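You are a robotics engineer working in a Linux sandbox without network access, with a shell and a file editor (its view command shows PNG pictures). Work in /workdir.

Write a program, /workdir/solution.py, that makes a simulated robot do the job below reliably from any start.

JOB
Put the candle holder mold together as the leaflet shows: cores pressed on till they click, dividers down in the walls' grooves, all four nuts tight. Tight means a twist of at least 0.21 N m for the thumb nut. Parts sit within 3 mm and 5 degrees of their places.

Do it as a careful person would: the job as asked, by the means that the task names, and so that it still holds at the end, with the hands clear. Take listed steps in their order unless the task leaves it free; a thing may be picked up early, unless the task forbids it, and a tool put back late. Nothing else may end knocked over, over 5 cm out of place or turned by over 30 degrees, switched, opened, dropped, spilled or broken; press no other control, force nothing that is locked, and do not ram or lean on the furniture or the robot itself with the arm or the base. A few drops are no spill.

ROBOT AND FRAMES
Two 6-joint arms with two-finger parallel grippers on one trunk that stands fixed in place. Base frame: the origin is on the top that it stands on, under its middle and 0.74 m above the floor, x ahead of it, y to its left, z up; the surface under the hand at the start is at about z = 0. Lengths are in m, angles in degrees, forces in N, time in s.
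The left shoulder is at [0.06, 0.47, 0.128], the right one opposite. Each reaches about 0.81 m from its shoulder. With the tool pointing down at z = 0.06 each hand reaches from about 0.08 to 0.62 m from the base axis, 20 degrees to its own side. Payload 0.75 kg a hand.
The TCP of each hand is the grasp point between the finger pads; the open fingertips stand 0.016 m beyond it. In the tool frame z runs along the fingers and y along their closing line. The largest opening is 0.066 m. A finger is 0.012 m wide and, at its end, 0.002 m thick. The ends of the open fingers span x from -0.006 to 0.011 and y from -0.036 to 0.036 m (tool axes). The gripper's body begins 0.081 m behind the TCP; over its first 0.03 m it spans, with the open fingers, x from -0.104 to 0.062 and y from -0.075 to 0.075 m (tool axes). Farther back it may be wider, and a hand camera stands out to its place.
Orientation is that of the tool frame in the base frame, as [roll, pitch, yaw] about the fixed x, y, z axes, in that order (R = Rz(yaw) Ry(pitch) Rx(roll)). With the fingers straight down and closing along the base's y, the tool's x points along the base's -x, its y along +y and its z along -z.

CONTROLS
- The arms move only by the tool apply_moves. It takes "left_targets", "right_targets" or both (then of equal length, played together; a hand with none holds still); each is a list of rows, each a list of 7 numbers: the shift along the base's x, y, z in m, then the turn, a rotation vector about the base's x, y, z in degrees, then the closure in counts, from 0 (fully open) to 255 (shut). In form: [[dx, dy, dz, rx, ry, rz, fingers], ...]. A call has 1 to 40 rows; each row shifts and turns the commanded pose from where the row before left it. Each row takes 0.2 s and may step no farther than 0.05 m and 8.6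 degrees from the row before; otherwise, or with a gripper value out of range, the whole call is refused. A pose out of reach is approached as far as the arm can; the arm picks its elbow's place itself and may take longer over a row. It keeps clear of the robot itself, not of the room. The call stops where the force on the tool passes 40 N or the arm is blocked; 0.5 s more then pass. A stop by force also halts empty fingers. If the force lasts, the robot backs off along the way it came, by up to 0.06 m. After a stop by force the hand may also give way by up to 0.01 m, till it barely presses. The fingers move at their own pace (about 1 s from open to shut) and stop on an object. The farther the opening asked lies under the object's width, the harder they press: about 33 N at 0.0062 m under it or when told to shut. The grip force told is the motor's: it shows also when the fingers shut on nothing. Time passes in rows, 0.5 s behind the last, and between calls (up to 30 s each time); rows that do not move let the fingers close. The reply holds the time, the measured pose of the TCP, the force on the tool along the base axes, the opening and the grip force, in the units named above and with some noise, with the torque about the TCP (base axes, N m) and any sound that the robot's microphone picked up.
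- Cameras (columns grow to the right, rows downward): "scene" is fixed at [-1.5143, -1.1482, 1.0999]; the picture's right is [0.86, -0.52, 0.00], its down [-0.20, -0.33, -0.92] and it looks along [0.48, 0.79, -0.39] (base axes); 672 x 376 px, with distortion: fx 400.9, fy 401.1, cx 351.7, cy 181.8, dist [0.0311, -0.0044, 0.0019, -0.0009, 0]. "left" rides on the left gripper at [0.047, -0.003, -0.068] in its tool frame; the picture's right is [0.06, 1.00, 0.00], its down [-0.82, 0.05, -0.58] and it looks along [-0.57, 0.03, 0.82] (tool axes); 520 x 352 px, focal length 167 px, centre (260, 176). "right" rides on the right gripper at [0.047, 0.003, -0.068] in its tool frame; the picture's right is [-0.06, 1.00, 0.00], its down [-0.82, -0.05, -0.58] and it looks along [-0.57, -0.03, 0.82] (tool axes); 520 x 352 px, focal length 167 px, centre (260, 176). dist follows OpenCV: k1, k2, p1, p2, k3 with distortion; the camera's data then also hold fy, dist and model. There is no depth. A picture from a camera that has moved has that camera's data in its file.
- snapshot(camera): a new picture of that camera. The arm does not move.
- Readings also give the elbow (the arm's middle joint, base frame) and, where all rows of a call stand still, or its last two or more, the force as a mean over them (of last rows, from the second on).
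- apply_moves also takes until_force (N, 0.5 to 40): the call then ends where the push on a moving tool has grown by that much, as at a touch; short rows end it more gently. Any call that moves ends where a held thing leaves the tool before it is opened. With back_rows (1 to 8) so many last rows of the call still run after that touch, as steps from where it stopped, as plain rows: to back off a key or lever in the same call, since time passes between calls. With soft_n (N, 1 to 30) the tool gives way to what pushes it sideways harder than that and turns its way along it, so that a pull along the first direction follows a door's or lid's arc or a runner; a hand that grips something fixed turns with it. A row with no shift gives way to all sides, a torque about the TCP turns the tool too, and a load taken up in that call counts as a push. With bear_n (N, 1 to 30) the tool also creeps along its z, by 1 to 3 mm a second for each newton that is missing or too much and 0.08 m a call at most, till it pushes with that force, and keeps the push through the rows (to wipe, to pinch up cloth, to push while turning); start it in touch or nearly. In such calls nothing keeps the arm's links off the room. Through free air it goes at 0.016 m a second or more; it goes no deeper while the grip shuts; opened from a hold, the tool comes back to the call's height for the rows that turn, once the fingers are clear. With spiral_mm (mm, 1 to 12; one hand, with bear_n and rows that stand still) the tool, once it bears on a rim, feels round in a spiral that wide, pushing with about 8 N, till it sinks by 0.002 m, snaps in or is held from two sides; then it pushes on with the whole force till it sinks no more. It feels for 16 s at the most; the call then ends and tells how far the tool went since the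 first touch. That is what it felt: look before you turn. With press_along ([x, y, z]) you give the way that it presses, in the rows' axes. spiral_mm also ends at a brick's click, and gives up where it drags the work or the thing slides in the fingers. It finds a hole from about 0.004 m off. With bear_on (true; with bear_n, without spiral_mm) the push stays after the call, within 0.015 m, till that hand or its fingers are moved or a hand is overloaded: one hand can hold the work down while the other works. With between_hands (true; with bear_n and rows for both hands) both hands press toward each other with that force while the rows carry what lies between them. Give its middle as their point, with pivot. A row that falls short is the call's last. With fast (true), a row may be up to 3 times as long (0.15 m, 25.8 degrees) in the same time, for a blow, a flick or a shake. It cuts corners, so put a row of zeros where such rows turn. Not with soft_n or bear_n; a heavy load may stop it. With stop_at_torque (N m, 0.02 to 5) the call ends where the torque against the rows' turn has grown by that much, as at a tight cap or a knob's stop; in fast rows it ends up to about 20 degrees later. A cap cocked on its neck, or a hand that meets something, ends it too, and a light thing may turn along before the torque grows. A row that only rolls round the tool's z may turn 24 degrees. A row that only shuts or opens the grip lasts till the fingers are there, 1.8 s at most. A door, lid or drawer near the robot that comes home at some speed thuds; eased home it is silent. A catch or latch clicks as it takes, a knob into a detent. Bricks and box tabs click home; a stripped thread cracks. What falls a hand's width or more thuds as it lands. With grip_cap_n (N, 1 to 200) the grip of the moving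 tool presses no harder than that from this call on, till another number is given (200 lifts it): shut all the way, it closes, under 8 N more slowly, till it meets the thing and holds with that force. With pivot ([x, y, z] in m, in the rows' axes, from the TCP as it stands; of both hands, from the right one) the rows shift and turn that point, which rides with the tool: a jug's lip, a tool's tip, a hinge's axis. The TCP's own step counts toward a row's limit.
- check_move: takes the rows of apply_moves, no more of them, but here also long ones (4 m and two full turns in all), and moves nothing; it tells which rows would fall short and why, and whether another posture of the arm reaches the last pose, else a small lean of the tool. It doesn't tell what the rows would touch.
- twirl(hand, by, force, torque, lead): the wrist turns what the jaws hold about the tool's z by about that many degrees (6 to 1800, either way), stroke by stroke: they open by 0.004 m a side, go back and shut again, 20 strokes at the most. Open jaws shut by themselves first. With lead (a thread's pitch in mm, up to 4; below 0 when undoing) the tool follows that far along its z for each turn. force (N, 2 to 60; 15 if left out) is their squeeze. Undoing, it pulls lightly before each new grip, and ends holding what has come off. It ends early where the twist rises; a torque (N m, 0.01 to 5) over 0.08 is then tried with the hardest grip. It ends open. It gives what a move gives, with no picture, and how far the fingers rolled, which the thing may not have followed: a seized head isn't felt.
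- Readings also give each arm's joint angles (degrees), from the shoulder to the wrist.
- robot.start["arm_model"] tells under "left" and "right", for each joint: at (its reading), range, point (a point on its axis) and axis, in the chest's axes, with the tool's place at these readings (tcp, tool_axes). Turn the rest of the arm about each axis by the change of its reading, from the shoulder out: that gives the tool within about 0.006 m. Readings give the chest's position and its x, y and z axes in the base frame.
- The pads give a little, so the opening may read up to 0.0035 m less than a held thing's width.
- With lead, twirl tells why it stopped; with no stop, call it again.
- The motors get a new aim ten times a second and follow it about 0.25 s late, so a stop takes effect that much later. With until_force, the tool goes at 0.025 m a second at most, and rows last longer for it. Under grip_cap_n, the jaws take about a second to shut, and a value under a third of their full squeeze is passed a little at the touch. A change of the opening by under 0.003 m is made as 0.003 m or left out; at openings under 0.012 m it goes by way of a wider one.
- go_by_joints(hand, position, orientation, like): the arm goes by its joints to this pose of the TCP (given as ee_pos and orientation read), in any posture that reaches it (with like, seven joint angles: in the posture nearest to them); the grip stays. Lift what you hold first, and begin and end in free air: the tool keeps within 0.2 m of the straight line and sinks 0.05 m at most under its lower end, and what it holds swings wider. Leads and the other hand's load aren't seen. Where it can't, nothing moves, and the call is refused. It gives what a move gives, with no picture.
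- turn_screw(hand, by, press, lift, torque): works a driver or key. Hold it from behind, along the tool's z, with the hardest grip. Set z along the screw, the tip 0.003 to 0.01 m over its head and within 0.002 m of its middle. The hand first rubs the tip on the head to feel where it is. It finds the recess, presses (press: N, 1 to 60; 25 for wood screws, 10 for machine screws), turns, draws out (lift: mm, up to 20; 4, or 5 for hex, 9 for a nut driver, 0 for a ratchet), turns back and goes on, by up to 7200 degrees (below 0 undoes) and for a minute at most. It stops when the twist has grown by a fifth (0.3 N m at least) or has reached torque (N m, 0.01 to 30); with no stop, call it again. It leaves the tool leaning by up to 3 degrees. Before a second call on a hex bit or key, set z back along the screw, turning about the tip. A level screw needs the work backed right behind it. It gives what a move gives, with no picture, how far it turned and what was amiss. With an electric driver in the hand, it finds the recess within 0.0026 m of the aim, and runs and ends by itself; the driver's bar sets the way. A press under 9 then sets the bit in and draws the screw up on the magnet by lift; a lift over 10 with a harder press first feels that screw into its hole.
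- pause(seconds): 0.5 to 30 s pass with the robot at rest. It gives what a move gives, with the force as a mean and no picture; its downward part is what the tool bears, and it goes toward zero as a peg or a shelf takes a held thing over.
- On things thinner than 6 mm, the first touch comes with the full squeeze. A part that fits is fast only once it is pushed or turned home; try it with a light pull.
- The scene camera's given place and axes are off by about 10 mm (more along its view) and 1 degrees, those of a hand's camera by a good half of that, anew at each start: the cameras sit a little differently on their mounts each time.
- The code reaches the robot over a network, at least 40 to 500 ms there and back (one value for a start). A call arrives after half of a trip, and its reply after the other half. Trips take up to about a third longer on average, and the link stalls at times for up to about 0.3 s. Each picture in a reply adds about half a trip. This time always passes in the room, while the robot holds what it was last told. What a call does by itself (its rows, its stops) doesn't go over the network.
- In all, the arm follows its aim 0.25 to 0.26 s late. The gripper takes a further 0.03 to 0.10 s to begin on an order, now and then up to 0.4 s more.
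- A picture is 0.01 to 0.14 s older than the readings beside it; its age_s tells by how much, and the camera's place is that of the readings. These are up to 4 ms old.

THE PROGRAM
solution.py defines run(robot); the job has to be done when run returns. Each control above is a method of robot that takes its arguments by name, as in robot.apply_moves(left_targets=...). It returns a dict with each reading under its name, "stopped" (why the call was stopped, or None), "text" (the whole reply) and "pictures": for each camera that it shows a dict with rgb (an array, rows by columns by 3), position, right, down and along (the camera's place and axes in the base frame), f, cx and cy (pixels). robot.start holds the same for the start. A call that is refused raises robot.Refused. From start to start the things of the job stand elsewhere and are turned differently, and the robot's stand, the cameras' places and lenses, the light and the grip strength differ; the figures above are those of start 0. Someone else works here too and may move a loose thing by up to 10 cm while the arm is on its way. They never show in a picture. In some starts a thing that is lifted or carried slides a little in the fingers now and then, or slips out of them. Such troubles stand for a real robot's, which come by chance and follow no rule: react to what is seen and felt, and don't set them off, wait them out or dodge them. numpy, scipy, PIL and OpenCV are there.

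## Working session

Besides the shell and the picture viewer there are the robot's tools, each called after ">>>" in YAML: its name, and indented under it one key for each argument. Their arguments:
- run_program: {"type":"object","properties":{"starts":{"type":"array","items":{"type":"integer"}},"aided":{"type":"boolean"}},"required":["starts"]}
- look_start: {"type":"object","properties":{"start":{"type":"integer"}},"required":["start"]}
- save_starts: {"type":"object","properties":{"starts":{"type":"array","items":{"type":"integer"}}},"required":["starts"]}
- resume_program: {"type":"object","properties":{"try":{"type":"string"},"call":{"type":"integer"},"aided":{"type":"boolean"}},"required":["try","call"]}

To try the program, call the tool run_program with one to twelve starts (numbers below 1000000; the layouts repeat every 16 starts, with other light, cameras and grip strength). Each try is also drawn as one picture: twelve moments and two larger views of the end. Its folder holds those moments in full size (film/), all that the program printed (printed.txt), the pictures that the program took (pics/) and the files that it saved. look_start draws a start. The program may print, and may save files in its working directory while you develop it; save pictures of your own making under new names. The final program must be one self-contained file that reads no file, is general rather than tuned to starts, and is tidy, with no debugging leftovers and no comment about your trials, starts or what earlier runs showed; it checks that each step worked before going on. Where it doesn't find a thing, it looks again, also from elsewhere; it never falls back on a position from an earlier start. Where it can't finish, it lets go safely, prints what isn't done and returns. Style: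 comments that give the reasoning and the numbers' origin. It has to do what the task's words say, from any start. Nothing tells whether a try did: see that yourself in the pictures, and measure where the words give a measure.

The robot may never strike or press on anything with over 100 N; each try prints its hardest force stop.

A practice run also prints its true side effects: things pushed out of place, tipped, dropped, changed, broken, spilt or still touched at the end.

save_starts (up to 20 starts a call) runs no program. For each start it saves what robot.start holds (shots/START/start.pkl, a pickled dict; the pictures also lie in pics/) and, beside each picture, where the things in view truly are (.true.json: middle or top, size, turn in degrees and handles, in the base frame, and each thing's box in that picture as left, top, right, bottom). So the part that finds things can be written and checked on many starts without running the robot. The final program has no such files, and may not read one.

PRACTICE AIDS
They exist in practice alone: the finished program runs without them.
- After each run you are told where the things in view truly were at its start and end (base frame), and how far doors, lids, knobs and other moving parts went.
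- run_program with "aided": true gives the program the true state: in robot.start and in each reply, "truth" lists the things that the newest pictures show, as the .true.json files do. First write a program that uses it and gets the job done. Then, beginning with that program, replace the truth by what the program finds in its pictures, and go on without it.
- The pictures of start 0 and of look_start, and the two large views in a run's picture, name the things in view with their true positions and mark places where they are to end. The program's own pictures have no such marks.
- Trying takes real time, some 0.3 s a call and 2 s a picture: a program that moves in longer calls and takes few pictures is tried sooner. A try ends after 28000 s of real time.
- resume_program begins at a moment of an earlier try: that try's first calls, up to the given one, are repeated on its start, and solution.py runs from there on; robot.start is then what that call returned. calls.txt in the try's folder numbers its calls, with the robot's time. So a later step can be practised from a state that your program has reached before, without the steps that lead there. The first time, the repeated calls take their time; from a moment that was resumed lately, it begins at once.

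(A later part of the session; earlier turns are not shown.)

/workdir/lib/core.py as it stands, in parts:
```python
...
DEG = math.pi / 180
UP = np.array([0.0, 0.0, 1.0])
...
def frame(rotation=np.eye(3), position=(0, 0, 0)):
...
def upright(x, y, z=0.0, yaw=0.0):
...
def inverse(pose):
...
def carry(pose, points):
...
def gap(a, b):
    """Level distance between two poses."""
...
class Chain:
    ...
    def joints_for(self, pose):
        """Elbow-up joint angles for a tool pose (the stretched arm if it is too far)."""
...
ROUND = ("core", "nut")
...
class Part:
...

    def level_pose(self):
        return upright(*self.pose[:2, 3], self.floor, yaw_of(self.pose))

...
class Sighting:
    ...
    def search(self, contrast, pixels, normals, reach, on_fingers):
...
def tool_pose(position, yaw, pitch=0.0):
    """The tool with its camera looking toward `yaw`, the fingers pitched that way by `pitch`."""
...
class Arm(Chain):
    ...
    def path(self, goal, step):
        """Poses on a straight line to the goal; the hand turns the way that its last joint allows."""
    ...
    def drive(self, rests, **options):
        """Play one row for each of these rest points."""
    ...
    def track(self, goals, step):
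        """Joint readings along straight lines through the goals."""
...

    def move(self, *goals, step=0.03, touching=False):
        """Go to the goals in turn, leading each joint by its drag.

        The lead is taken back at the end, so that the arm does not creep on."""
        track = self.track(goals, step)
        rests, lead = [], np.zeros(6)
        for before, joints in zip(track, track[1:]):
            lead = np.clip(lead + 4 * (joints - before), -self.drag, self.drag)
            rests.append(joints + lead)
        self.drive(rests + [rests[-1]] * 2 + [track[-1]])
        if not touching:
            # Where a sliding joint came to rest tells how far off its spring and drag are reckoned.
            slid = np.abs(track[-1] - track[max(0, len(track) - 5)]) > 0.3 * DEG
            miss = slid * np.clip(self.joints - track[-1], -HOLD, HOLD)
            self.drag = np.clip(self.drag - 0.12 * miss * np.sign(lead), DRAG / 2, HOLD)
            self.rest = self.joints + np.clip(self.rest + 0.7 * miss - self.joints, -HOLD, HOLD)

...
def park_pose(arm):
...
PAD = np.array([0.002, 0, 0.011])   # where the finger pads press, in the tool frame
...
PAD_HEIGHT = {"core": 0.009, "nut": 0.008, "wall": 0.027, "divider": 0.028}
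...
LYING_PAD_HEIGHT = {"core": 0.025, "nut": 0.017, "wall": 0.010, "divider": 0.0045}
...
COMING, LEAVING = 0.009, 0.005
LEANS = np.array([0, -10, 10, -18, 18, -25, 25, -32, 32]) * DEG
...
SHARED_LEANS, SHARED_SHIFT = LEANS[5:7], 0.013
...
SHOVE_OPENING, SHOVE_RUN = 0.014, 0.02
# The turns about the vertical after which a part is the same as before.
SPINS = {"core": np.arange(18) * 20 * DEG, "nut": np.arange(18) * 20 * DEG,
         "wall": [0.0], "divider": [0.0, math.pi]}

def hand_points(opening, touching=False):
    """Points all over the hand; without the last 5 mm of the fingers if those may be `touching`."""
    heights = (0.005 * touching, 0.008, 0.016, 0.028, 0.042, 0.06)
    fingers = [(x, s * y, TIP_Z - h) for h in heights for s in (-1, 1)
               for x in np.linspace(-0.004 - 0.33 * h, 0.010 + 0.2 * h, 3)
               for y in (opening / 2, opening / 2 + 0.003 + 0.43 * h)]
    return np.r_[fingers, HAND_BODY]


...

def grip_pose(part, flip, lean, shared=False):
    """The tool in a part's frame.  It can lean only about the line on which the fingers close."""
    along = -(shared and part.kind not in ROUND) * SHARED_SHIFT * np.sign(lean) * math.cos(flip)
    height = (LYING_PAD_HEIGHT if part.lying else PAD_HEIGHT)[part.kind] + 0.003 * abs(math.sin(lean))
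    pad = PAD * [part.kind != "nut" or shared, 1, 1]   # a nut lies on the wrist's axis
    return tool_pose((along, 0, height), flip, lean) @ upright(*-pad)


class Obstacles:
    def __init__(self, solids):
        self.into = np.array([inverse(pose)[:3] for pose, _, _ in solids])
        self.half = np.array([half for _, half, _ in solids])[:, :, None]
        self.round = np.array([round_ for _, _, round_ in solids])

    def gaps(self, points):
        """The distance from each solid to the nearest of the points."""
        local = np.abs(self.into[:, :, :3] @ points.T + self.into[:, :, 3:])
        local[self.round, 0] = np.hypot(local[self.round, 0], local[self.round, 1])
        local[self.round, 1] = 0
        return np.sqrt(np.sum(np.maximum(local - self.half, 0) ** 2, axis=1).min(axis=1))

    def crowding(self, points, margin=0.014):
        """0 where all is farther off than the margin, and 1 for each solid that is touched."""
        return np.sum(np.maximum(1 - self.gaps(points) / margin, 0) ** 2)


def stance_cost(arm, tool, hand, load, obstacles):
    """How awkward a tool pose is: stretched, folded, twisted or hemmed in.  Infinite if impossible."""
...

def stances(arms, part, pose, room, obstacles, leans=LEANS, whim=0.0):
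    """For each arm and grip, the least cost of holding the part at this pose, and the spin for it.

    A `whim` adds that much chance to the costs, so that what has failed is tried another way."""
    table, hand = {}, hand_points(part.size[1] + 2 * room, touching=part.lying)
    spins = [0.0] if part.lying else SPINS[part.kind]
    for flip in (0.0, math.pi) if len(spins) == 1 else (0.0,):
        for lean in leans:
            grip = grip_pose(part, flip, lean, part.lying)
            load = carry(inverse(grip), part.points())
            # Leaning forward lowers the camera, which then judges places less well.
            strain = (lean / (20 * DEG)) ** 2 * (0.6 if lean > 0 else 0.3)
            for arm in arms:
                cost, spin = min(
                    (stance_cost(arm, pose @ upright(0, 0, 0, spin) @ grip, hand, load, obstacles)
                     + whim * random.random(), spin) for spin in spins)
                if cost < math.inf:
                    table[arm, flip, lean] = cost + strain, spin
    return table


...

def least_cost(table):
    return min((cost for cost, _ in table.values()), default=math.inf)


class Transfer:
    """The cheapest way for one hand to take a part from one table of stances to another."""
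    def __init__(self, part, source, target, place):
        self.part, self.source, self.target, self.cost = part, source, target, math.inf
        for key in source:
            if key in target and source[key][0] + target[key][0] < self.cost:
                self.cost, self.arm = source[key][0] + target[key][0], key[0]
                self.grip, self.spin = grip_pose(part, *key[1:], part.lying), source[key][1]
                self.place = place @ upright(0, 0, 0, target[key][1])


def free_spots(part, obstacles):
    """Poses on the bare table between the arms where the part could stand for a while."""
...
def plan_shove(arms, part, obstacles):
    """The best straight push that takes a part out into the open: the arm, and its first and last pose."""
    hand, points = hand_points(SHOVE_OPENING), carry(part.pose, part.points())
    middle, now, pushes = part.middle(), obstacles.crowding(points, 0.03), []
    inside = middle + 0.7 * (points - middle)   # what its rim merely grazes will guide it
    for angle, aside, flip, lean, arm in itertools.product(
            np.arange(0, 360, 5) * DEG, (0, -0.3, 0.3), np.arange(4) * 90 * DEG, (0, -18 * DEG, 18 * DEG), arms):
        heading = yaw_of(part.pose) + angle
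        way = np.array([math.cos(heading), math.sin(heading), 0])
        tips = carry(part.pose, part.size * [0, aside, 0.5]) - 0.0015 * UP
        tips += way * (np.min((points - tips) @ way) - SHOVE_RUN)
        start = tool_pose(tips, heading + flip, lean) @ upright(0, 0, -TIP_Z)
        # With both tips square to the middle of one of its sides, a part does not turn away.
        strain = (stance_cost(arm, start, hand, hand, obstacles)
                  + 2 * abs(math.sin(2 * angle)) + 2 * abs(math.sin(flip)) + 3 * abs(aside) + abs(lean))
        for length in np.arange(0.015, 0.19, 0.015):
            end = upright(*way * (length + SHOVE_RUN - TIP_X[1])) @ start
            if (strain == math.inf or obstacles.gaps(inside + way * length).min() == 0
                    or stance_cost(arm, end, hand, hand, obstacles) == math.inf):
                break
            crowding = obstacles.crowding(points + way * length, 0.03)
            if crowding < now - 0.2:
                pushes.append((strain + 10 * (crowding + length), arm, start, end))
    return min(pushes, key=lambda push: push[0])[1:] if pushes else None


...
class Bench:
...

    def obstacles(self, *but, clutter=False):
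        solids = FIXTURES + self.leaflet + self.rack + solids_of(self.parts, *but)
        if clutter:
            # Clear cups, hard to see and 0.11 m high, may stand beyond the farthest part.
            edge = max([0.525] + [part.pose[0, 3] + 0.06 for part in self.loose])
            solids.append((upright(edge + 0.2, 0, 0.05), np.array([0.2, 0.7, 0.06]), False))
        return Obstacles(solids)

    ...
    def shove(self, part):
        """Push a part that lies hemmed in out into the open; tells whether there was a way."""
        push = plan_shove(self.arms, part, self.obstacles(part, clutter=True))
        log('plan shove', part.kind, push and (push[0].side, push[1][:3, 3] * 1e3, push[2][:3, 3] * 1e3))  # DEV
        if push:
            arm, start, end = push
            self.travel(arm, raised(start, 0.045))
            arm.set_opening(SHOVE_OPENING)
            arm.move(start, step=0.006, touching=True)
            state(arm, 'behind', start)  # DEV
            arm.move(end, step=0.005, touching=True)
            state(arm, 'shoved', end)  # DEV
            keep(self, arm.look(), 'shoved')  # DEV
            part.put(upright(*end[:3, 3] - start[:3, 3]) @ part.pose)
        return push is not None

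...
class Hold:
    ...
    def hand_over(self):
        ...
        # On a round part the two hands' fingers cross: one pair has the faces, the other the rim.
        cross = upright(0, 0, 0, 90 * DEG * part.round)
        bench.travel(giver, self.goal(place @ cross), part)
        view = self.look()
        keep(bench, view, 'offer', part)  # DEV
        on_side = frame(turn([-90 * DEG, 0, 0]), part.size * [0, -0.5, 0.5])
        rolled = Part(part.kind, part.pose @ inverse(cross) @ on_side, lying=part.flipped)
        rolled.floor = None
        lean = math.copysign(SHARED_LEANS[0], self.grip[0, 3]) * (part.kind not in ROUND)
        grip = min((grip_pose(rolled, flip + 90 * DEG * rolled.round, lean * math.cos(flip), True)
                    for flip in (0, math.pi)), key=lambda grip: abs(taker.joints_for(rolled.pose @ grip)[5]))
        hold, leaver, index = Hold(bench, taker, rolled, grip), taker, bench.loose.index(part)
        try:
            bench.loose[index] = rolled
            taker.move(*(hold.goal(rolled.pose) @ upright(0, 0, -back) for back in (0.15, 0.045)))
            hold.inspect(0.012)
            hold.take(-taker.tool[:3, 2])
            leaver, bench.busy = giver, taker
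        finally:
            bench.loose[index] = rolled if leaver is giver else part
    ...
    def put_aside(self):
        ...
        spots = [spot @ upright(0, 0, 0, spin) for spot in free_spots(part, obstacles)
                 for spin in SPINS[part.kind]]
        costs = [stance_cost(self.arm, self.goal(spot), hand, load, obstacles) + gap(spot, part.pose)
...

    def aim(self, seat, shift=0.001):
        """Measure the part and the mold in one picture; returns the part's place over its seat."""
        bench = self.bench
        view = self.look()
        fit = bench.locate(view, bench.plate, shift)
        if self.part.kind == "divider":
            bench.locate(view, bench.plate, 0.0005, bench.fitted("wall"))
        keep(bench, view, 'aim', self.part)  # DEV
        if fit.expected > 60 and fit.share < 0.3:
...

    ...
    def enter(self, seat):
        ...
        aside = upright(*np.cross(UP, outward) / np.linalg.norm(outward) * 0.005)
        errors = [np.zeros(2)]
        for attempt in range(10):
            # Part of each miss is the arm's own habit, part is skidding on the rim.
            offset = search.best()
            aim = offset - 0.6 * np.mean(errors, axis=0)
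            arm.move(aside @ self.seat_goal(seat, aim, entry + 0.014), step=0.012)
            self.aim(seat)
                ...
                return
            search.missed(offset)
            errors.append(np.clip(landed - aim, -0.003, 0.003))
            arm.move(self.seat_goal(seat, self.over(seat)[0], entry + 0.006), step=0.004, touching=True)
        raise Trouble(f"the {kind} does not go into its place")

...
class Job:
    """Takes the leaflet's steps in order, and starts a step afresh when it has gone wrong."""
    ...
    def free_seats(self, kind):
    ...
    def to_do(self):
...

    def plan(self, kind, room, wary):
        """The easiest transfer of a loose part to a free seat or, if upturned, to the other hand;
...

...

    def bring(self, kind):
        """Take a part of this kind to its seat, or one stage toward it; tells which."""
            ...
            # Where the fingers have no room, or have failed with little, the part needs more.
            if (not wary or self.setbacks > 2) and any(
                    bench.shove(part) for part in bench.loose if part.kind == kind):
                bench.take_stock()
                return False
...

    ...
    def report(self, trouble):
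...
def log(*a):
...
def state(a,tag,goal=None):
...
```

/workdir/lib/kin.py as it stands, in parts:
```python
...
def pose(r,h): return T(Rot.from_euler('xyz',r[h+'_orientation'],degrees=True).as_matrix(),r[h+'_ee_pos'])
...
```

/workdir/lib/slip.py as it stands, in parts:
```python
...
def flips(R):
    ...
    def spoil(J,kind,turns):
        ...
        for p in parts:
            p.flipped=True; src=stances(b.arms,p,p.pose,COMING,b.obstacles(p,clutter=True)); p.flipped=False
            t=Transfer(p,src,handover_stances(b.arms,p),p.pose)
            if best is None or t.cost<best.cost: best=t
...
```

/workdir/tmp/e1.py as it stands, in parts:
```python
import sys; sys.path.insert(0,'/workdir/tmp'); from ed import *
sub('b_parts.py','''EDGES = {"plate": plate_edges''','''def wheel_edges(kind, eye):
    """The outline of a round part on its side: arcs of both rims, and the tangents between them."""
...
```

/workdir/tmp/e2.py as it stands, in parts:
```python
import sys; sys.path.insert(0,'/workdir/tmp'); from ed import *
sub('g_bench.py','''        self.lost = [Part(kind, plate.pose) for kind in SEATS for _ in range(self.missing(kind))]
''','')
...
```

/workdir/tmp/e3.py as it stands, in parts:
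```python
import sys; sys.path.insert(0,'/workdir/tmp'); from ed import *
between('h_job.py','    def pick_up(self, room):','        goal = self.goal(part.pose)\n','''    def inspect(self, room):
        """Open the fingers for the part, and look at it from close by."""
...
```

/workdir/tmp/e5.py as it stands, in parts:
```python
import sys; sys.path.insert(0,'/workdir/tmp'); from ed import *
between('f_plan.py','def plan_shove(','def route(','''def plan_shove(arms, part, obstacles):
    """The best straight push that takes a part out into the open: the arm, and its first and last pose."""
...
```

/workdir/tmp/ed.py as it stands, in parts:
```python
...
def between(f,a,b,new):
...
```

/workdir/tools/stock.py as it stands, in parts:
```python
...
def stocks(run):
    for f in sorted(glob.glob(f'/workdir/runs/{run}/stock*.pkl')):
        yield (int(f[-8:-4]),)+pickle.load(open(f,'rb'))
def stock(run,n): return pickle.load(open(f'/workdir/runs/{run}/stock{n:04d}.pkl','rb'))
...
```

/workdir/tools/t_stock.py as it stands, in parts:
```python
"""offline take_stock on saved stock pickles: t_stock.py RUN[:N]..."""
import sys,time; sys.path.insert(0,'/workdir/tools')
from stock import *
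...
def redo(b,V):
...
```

```bash
cd /workdir && cat > tmp/e6.py <<'E'
import sys; sys.path.insert(0,'/workdir/tmp'); from ed import *
# landing gain
sub('h_job.py','''        errors = [np.zeros(2)]
        for attempt in range(10):
            # Part of each miss is the arm's own habit, part is skidding on the rim.
            offset = search.best()
            aim = offset - 0.6 * np.mean(errors, axis=0)
''','''        misses = np.zeros(2)
        for attempt in range(10):
            # One miss may be chance or a skid on the rim; what keeps coming back is the arm's habit.
            offset = search.best()
            aim = offset - misses / (attempt + 1.5)
''')
sub('h_job.py','''            errors.append(np.clip(landed - aim, -0.003, 0.003))
''','''            misses += np.clip(landed - aim, -0.004, 0.004)
''')
# grips
between('f_plan.py','def grip_pose(','class Obstacles','''def grip_pose(part, flip, lean, along):
    """The tool in a part's frame.  It can lean only about the line on which the fingers close."""
    height = (LYING_PAD_HEIGHT if part.lying else PAD_HEIGHT)[part.kind] + 0.003 * abs(math.sin(lean))
    pad = PAD * [part.kind != "nut" or part.lying, 1, 1]   # a nut lies on the wrist's axis
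    return tool_pose((along, 0, height), flip, lean) @ upright(*-pad)


def all_grips(arms, part):
    """The ways to hold a part: arm, flip, lean and shift along it.  A fallen one may need the shift."""
    flips = (0.0, math.pi) if part.lying or part.kind == "wall" else (0.0,)
    shifts = {"wall": 1, "divider": 2}.get(part.kind, 0) * (part.lying or part.floor is None)
    return list(itertools.product(arms, flips, LEANS, np.arange(-shifts, shifts + 1) * SHARED_SHIFT))


def shared_grips(arms, part):
    """The grips that leave room on a part for the other hand."""
    leans = LEANS[:1] if part.kind in ROUND else SHARED_LEANS
    return [(arm, flip, lean, -SHARED_SHIFT * np.sign(lean * math.cos(flip)))
            for arm, flip, lean in itertools.product(arms, (0.0, math.pi), leans)]


''')
between('f_plan.py','def stances(','def least_cost','''def stances(grips, part, pose, room, obstacles, whim=0.0):
    """For each grip, the least cost of holding the part at this pose, and the spin for it.

    A `whim` adds that much chance to the costs, so that what has failed is tried another way."""
    table, hand = {}, hand_points(part.size[1] + 2 * room, touching=part.lying)
    for arm, flip, lean, along in grips:
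        grip = grip_pose(part, flip, lean, along)
        load = carry(inverse(grip), part.points())
        cost, spin = min((stance_cost(arm, pose @ upright(0, 0, 0, spin) @ grip, hand, load, obstacles)
                          + whim * random.random(), spin) for spin in part.spins())
        # Leaning forward lowers the camera, which then judges places less well.
        cost += (lean / (20 * DEG)) ** 2 * (0.6 if lean > 0 else 0.3) + (along / 0.02) ** 2
        if cost < math.inf:
            table[arm, flip, lean, along] = cost, spin
    return table


''')
sub('f_plan.py','''grip_pose(part, *key[1:], part.lying)''','''grip_pose(part, *key[1:])''')
between('f_plan.py','# The turns about the vertical','\n\ndef hand_points','')
sub('b_parts.py','''    def level_pose(self):''','''    def spins(self):
        """The turns about the vertical after which it is the same as before."""
        count = 18 if self.round else 2 if self.kind == "divider" and not self.lying else 1
        return np.arange(count) * 2 * math.pi / count

    def level_pose(self):''')
sub('h_job.py','for spin in SPINS[part.kind]]','for spin in part.spins()]')
between('h_job.py','        lean = math.copysign(SHARED_LEANS','        hold, leaver, index','''        grips = [grip_pose(rolled, flip + 90 * DEG * rolled.round, lean, along)
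                 for _, flip, lean, along in shared_grips([taker], rolled) if along * self.grip[0, 3] <= 0]
        grip = min(grips, key=lambda grip: abs(taker.joints_for(rolled.pose @ grip)[5]))
''')
between('h_job.py','    def plan(self, kind','    def bring(self','''    def transfers(self, part, room, wary):
        """The ways to take a part to a free seat or, if it is upturned, to the other hand.

        Unless `wary`, the hand may brush other fallen parts."""
        bench, whim = self.bench, max(self.setbacks - 1, 0)
        brushed = [other for other in bench.loose if other.floor is None and not wary]
        obstacles = bench.obstacles(part, *brushed, clutter=wary)
        grips = all_grips(bench.arms, part)
        source = stances(grips, part, part.pose, room, obstacles, whim)
        if not source:
            return []
        if part.upturned:
            return [Transfer(part, source, dict.fromkeys(shared_grips(bench.arms, part), (0.0, 0.0)), part.pose)]
        seats = self.free_seats(part.kind)
        if part.kind == "divider" and self.setbacks < 3:
            # Going from the near end on, none is carried along an open channel that it could fall into.
            seats = [min(seats, key=lambda seat: gap(bench.plate.pose @ seat, part.pose))]
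        return [Transfer(part, source, stances(grips, part, bench.plate.pose @ seat, LEAVING, obstacles, whim), seat)
                for seat in seats]

    def plan(self, parts, room, wary):
        """The easiest of the parts' transfers, or else one to a spot from where that gets easy.

        Returns it, and whether it is the direct one."""
        transfers = [transfer for part in parts for transfer in self.transfers(part, room, wary)]
        # A fallen part goes first, as it may lie in the way of the others.
        transfers = [transfer for transfer in transfers if transfer.part.floor is None] or transfers
        if not transfers:
            return None, False
        best = direct = min(transfers, key=lambda transfer: transfer.cost)
        cost, relay = direct.cost, 3.0   # what setting down and taking up again is worth in awkwardness
        if cost > 2 * relay:
            whole = min(transfers, key=lambda each: least_cost(each.source) + least_cost(each.target))
            part, obstacles = whole.part, self.bench.obstacles(whole.part, clutter=True)
            grips = [grip for table in (whole.source, whole.target) for grip in sorted(table, key=table.get)[:8]]
            for spot in free_spots(part, obstacles):
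                there = stances(grips, part, spot, COMING, obstacles)
                first, second = Transfer(part, whole.source, there, spot), Transfer(part, there, whole.target, spot)
                if first.cost + second.cost + relay < cost:
                    best, cost = first, first.cost + second.cost + relay
        log('plan', best.part.kind, best.arm.side, 'direct' if best is direct else 'relay', round(cost, 1), 'from', best.part.pose[:2, 3] * 1e3, 'to', best.place[:2, 3] * 1e3, 'lean', round(math.asin(best.grip[0, 2]) / DEG), 'room', room) if cost < math.inf else 0  # DEV
        return (best if cost < math.inf else None), best is direct

''')
sub('h_job.py','''        bench = self.bench
        for room, wary in ((COMING, True), (0.004, False)):
            transfer, direct = self.plan(kind, room, wary)
''','''        bench = self.bench
        parts = [part for part in bench.loose if part.kind == kind]
        parts = [part for part in parts if bench.on_mold(part)] or parts   # or it would be built in
        for room, wary in ((COMING, True), (0.004, False)):
            transfer, direct = self.plan(parts, room, wary)
''')
sub('h_job.py','''            if (not wary or self.setbacks > 2) and any(
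                    bench.shove(part) for part in bench.loose if part.kind == kind):
''','''            if (not wary or self.setbacks > 2) and any(bench.shove(part) for part in parts):
''')
sub('g_bench.py','''    def obstacles(self,''','''    def on_mold(self, part):
        points = carry(inverse(self.plate.pose) @ part.pose, part.points())
        return np.any(np.all(np.abs(points[:, :2]) < self.plate.size[:2] / 2 - 0.01, axis=1))

    def obstacles(self,''')
# shove
sub('f_plan.py','''    hand, points = hand_points(SHOVE_OPENING), carry(part.pose, part.points())
''','''    # The fingertips and the part may graze what it lies on, and what its rim grazes will guide it.
    hand, points = hand_points(SHOVE_OPENING) - 0.003 * UP, carry(part.pose, part.points())
''')
sub('f_plan.py','''    inside = middle + 0.7 * (points - middle)   # what its rim merely grazes will guide it
''','''    inside = middle + 0.7 * (points - middle) + 0.003 * UP
''')
sub('f_plan.py','np.arange(0.015, 0.19, 0.015)','np.arange(0.005, 0.24, 0.005)')
sub('f_plan.py','np.arange(0, 360, 5) * DEG, (0, -0.3','np.arange(0, 360, 6) * DEG, (0, -0.3')
sub('g_bench.py','''            arm.move(start, step=0.006, touching=True)
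            state(arm, 'behind', start)  # DEV
            arm.move(end, step=0.005, touching=True)
''','''            for goal in (start, end):
                arm.move(goal, step=0.005, touching=True, until_force=12)
''')
sub('d_arm.py','def move(self, *goals, step=0.03, touching=False):','def move(self, *goals, step=0.03, touching=False, **options):')
sub('d_arm.py','self.drive(rests + [rests[-1]] * 2 + [track[-1]])','self.drive(rests + [rests[-1]] * 2 + [track[-1]], **options)')
E
python3 tmp/e6.py && sh tools/build.sh && grep -n "SPINS\|handover_stances" src/*.py lib/slip.py | cut -c1-120; sed -i 's/src=stances(b.arms,p,/src=stances(all_grips(b.arms,p),p,/; s/handover_stances(b.arms,p)/dict.fromkeys(shared_grips(b.arms,p),(0.,0.))/' lib/slip.py
cat > tools/t_next.py <<'E'
"""what would the job do next after these stocks: t_next.py RUN:N..."""
import sys; sys.path.insert(0,'/workdir/tools')
from t_stock import *
from core import *
import os
class Stop(Exception): pass
def stop(*a,**k): raise Stop
for a in sys.argv[1:]:
    run,n=a.split(':'); n=max(k for k in [int(f[-8:-4]) for f in glob.glob(f'/workdir/runs/{run}/stock*.pkl')] if k<=int(n))
    b,V,T=stock(run,n); redo(b,V); print(run,n,report(b,T))
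    for arm in b.arms: arm.joints=arm.joints_for(park_pose(arm))
    c.log=lambda *a:print('    ',*a); b.travel=stop
    J=Job.__new__(Job); J.bench=b; J.setbacks=0; t=time.time()
    try: J.bring(next((p.kind for p in b.loose if p.floor is None),None) or J.to_do()[0])
    except Stop: pass
    except Trouble as e: print('    T',e)
    print('     %.0fs'%(time.time()-t)); c.log=lambda *a:None
E
python3 tools/t_next.py 021_start65:671 021_start67:999 027_start71:300 027_start73:170 027_start75:240 027_start68:300 2>&1 | cut -c1-200 | head -40
```

```text
lib/slip.py:46:            t=Transfer(p,src,handover_stances(b.arms,p),p.pose)
021_start65 671 ['divider lying True floor None tilt 2/90 err [-3.  2.  0.]']
     plan shove divider ('right', array([ 341.51, -248.55,   17.82]), array([ 184.98, -245.12,   17.82]))
     4s
021_start67 580 ['divider lying True floor None tilt 34/57 err [ 4.  1. -0.]']
     plan shove divider ('right', array([ 216.97, -225.73,   33.81]), array([ 416.73, -198.76,   33.81]))
     4s
027_start71 267 ['divider lying True floor None tilt 50/41 err [ 3.  2. -0.]', 'divider lying True floor None tilt 21/108 err [3. 1. 1.]']
     plan divider right relay 17.0 from [ 334.99 -191.43] to [ 120. -175.] lean -18 room 0.004
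     4s
027_start73 141 ['divider lying True floor None tilt 6/90 err [ 2. -2.  1.]']
     plan divider right relay 12.5 from [ 337.65 -140.64] to [ 120. -175.] lean 25 room 0.009
     4s
027_start75 208 ['nut lying False floor None tilt 2/0 err [-3.  2. -0.]', 'divider lying True floor None tilt 8/90 err [-5.  5.  0.]']
     plan nut right direct 0.9 from [  60.35 -120.13] to [-124.    42.5] lean 0 room 0.009
     3s
027_start68 282 ['divider lying True floor None tilt 2/90 err [9. 1. 0.]']
     plan divider right direct 3.0 from [ 315.36 -203.64] to [-103.5    0. ] lean -10 room 0.009
     0s
```

```bash
cd /workdir && ls && cat solution.py && wc -l src/*.py final.py
```

```text
final.py
lib
pics
runs
shots
solution.py
src
start0
tmp
tools
import sys, os; sys.path.insert(0,'/workdir/lib')
import core, slip, drops
def job(R):
    R.say(os.getcwd())
    if drops.seed(R).random()<.5: slip.flips(R)
    else: slip.job_with(dict(divider=.9),rows=(5,22),limit=3,skip=('core','nut'))(R)
def run(robot): core.dev_run(robot,job)
   149 src/a_geometry.py
   238 src/b_parts.py
   388 src/c_vision.py
   165 src/d_arm.py
   113 src/e_survey.py
   184 src/f_plan.py
   180 src/g_bench.py
   572 src/h_job.py
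  1950 final.py
  3939 total
```

```bash
cd /workdir && cat lib/slip.py && cat lib/hooks.py && cat tools/build.sh tools/rec.sh tools/sum.sh
```

```text
"""practice only: let go of parts at random rows of their carry, to test the recovery"""
import core, pickle, copy
from core import *
from drops import seed, frozen
def job_with(chance,rows=(5,45),limit=2,wrench=False,until=None,skip=()):
    def job(R):
        rng=seed(R); J=Job(R); count={}; travel=Bench.travel
        def slipping(b,arm,goal,load=None):
            if load is None or load.lying or J.setbacks or count.get(load.kind,0)>=(limit+(load.kind=='nut')) or rng.random()>chance.get(load.kind,0): return travel(b,arm,goal,load)
            count[load.kind]=count.get(load.kind,0)+1; drive=arm.drive
            def cut(rests,**kw):
                del arm.drive
                k=int(rng.integers(rows[0],max(rows[0]+1,min(rows[1],len(rests)-2)))); drive(rests[:k]); J.hold.follow()
                log('SLIP',load.kind,k,'of',len(rests),(load.pose[:3,3]*1e3).round())
                arm.set_opening(load.size[1]+.008); arm.drive([arm.rest]*3); arm.set_opening(0); raise Trouble('slipped')
            if b.busy is not arm: return travel(b,arm,goal,load)
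            arm.drive=cut
            travel(b,arm,goal,load)
        Bench.travel=slipping
        if not wrench: Wrench.tighten=lambda w: setattr(w.nut,'tight',True)
        stock=Bench.take_stock; look=Arm.look; V=[]; T={}
        def spy(a):
            v=look(a); V.append(frozen(v)); T.update({(t['name'],tuple(t['centre'])):t for t in R.truth}); return v
        def take_stock(b):
            V.clear(); T.clear(); Arm.look=spy; n=R.n
            arms=b.arms; b.arms=[]; busy,b.busy=b.busy,None; before=copy.deepcopy(b); b.arms=arms; b.busy=busy
            try: stock(b)
            finally:
                Arm.look=look; pickle.dump((before,list(V),list(T.values())),open(f'stock{n:04d}.pkl','wb'))
                import dev
                for t in T.values():
                    k=dev.KIND.get(t['name'])
                    if k and k!='plate' and (t['tilt']>4 or not any(p.kind==k and p.floor is not None and np.linalg.norm(p.middle()-t['centre'])<.016 for p in b.parts)): log('TRUE',k,t['centre'],'tilt',t['tilt'],'yaw',t['yaw'])
        Bench.take_stock=take_stock
        if until: J.to_do=lambda:[k for k in list(SEATS)[:until] if J.free_seats(k)]
        if skip: J.to_do=lambda:[k for k in SEATS if k not in skip and J.free_seats(k)]
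        J.run()
    return job

def flips(R):
    """turn a core and a nut upside down, and lay one of each on its side, for the program to find"""
    def spoil(J,kind,turns):
        b=J.bench; parts=[p for p in b.loose if p.kind==kind]; best=None
        for p in parts:
            p.flipped=True; src=stances(all_grips(b.arms,p),p,p.pose,COMING,b.obstacles(p,clutter=True)); p.flipped=False
            t=Transfer(p,src,dict.fromkeys(shared_grips(b.arms,p),(0.,0.)),p.pose)
            if best is None or t.cost<best.cost: best=t
        if best.cost==math.inf: return
        p=best.part; p.put(p.pose@upright(0,0,0,best.spin)); h=J.hold=Hold(b,best.arm,p,best.grip)
        if not h.pick_up(COMING): return
        p.flipped=True
        for _ in range(turns): h=J.hold=h.hand_over()
        h.put_aside(); log('SLIP',kind,'turned',turns,(h.part.pose[:3,3]*1e3).round()); J.hold=None
        raise Trouble('slipped')
    todo={'core':[1,2],'nut':[1,2]}; bring=Job.bring
    def spoiled(J,kind):
        if todo.get(kind) and len(J.free_seats(kind))<=len(todo[kind]): return spoil(J,kind,todo[kind].pop())
        return bring(J,kind)
    Job.bring=spoiled
    job_with({},skip=('divider',))(R)


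# ---- dev hooks
np.set_printoptions(precision=1,suppress=True,linewidth=200)
DEVR=[None]; SHOTS=[]
def log(*a):
    if DEVR[0]: DEVR[0].say(*a)
    else: print(*a)
def log_fit(tag,part,guess,fit):
    d=step_between(guess,fit.pose); sd=np.sqrt(np.diag(fit.covariance))
    log('   ',tag,part.kind,d[:3]*1e3,d[3:]/DEG,f'{fit.matched}/{fit.expected}','sd',sd[:3]*1e3,'' if fit.good() else 'BAD')
def state(a,tag,goal=None):
    log('  ',tag,a.side,'tcp',a.tool[:3,3]*1e3,'' if goal is None else f'err {a.error(goal)*1e3}','F',a.force,'op',round(a.opening*1e3,1),'t',a.reply['time_s'])
def keep(bench,view,tag,part=None):
    import dev,pickle
    R=DEVR[0]
    if R is None: return
    cv2.imwrite(f'v{R.n:04d}_{tag}.jpg',dev.draw(view,bench.parts,2,reach=2),[1,85])
    v=copy.copy(view); v.arm=copy.copy(view.arm); v.arm.robot=None; v.arm.reply=None; v.arm.pairs=[]
    with open('shots.pkl','ab') as f: pickle.dump((R.n,tag,v,bench.parts,part,R.truth),f)
    if part is not None and R.truth:
        T=[t for t in R.truth if dev.KIND.get(t['name'])==part.kind]; P=[t for t in R.truth if dev.KIND.get(t['name'])=='plate']
        if T and P:
            mid=carry(part.pose,(0,0,part.size[2]/2)); t=min(T,key=lambda t:np.linalg.norm(t['centre']-mid))
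            pm=carry(bench.plate.pose,(0,0,.0375))
            log('       est-truth (rel plate)',((mid-pm)-(np.array(t['centre'])-P[0]['centre']))*1e3,'tilt',t['tilt'],'plate',P[0]['centre'],P[0]['yaw'])
def dev_run(robot,job=None):
    import dev,traceback
    DEVR[0]=R=dev.Logged(robot)
    try: (job or run)(R)
    except Exception: R.say(traceback.format_exc()); print('CRASH')
def log_truth(bench):
    import dev
    R=DEVR[0]
    if not R or not R.truth: return
    for t in R.truth:
        k=dev.KIND.get(t['name'])
        if k and k!='plate' and not any(p.kind==k and np.linalg.norm(carry(p.pose,(0,0,p.size[2]/2))-t['centre'])<.016 for p in bench.parts): log('UNSEEN',k,t['centre'],'tilt',t['tilt'],'yaw',t['yaw'])
#!/bin/sh
# lib/core.py: with dev lines; final.py: without
cd /workdir && cat src/[a-z]_*.py > lib/core.py && grep -v '# DEV$' lib/core.py > final.py && cat lib/hooks.py >> lib/core.py
#!/bin/sh
# what happened after each slip
for r in "$@"; do echo "== $r"; grep -E "SLIP|TROUBLE|TRUE|fallen |handover|shove |FLIPPED|relay|Trace|Error" $r/log.txt | grep -vE "TROUBLE slipped|TRUE wall.*tilt 180" | sed -E 's/ +/ /g; s/array//g; s/^\[([0-9]+)\]/\1/; s/plan [a-z]+ (left|right) handover.*/HO/; s/TROUBLE/T:/' | cut -c1-95 | awk '/SLIP/{printf "\n"} {k=substr($0,index($0," ")); if(k!=p || k==" HO") printf "%s | ",$0; p=k} END{print ""}' | cut -c1-${W:-700}; done
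#!/bin/sh
# short summary of a run's log
for r in "$@"; do printf "== $r: "; grep -E "plan |TROUBLE|landed|UNSEEN|Trace|Error|turned|heard" $r/log.txt | grep -v "heard: snap" | sed -E 's/ +/ /g' | awk '/landed/{n++; next} /turned/{m++; if($5=="True") {printf "x%d s%d ",n,m; n=0; m=0}; next} {if(n) printf "x%d ",n; if(m) printf "s%d ",m; n=0; m=0} /plan /{printf "%s%s%s:", substr($3,1,1),toupper(substr($4,1,1)),($5=="direct"?"":"("$5")"); next} {printf "\n   %s ",substr($0,1,120)} END{print " x" n, "s" m}'; done
```

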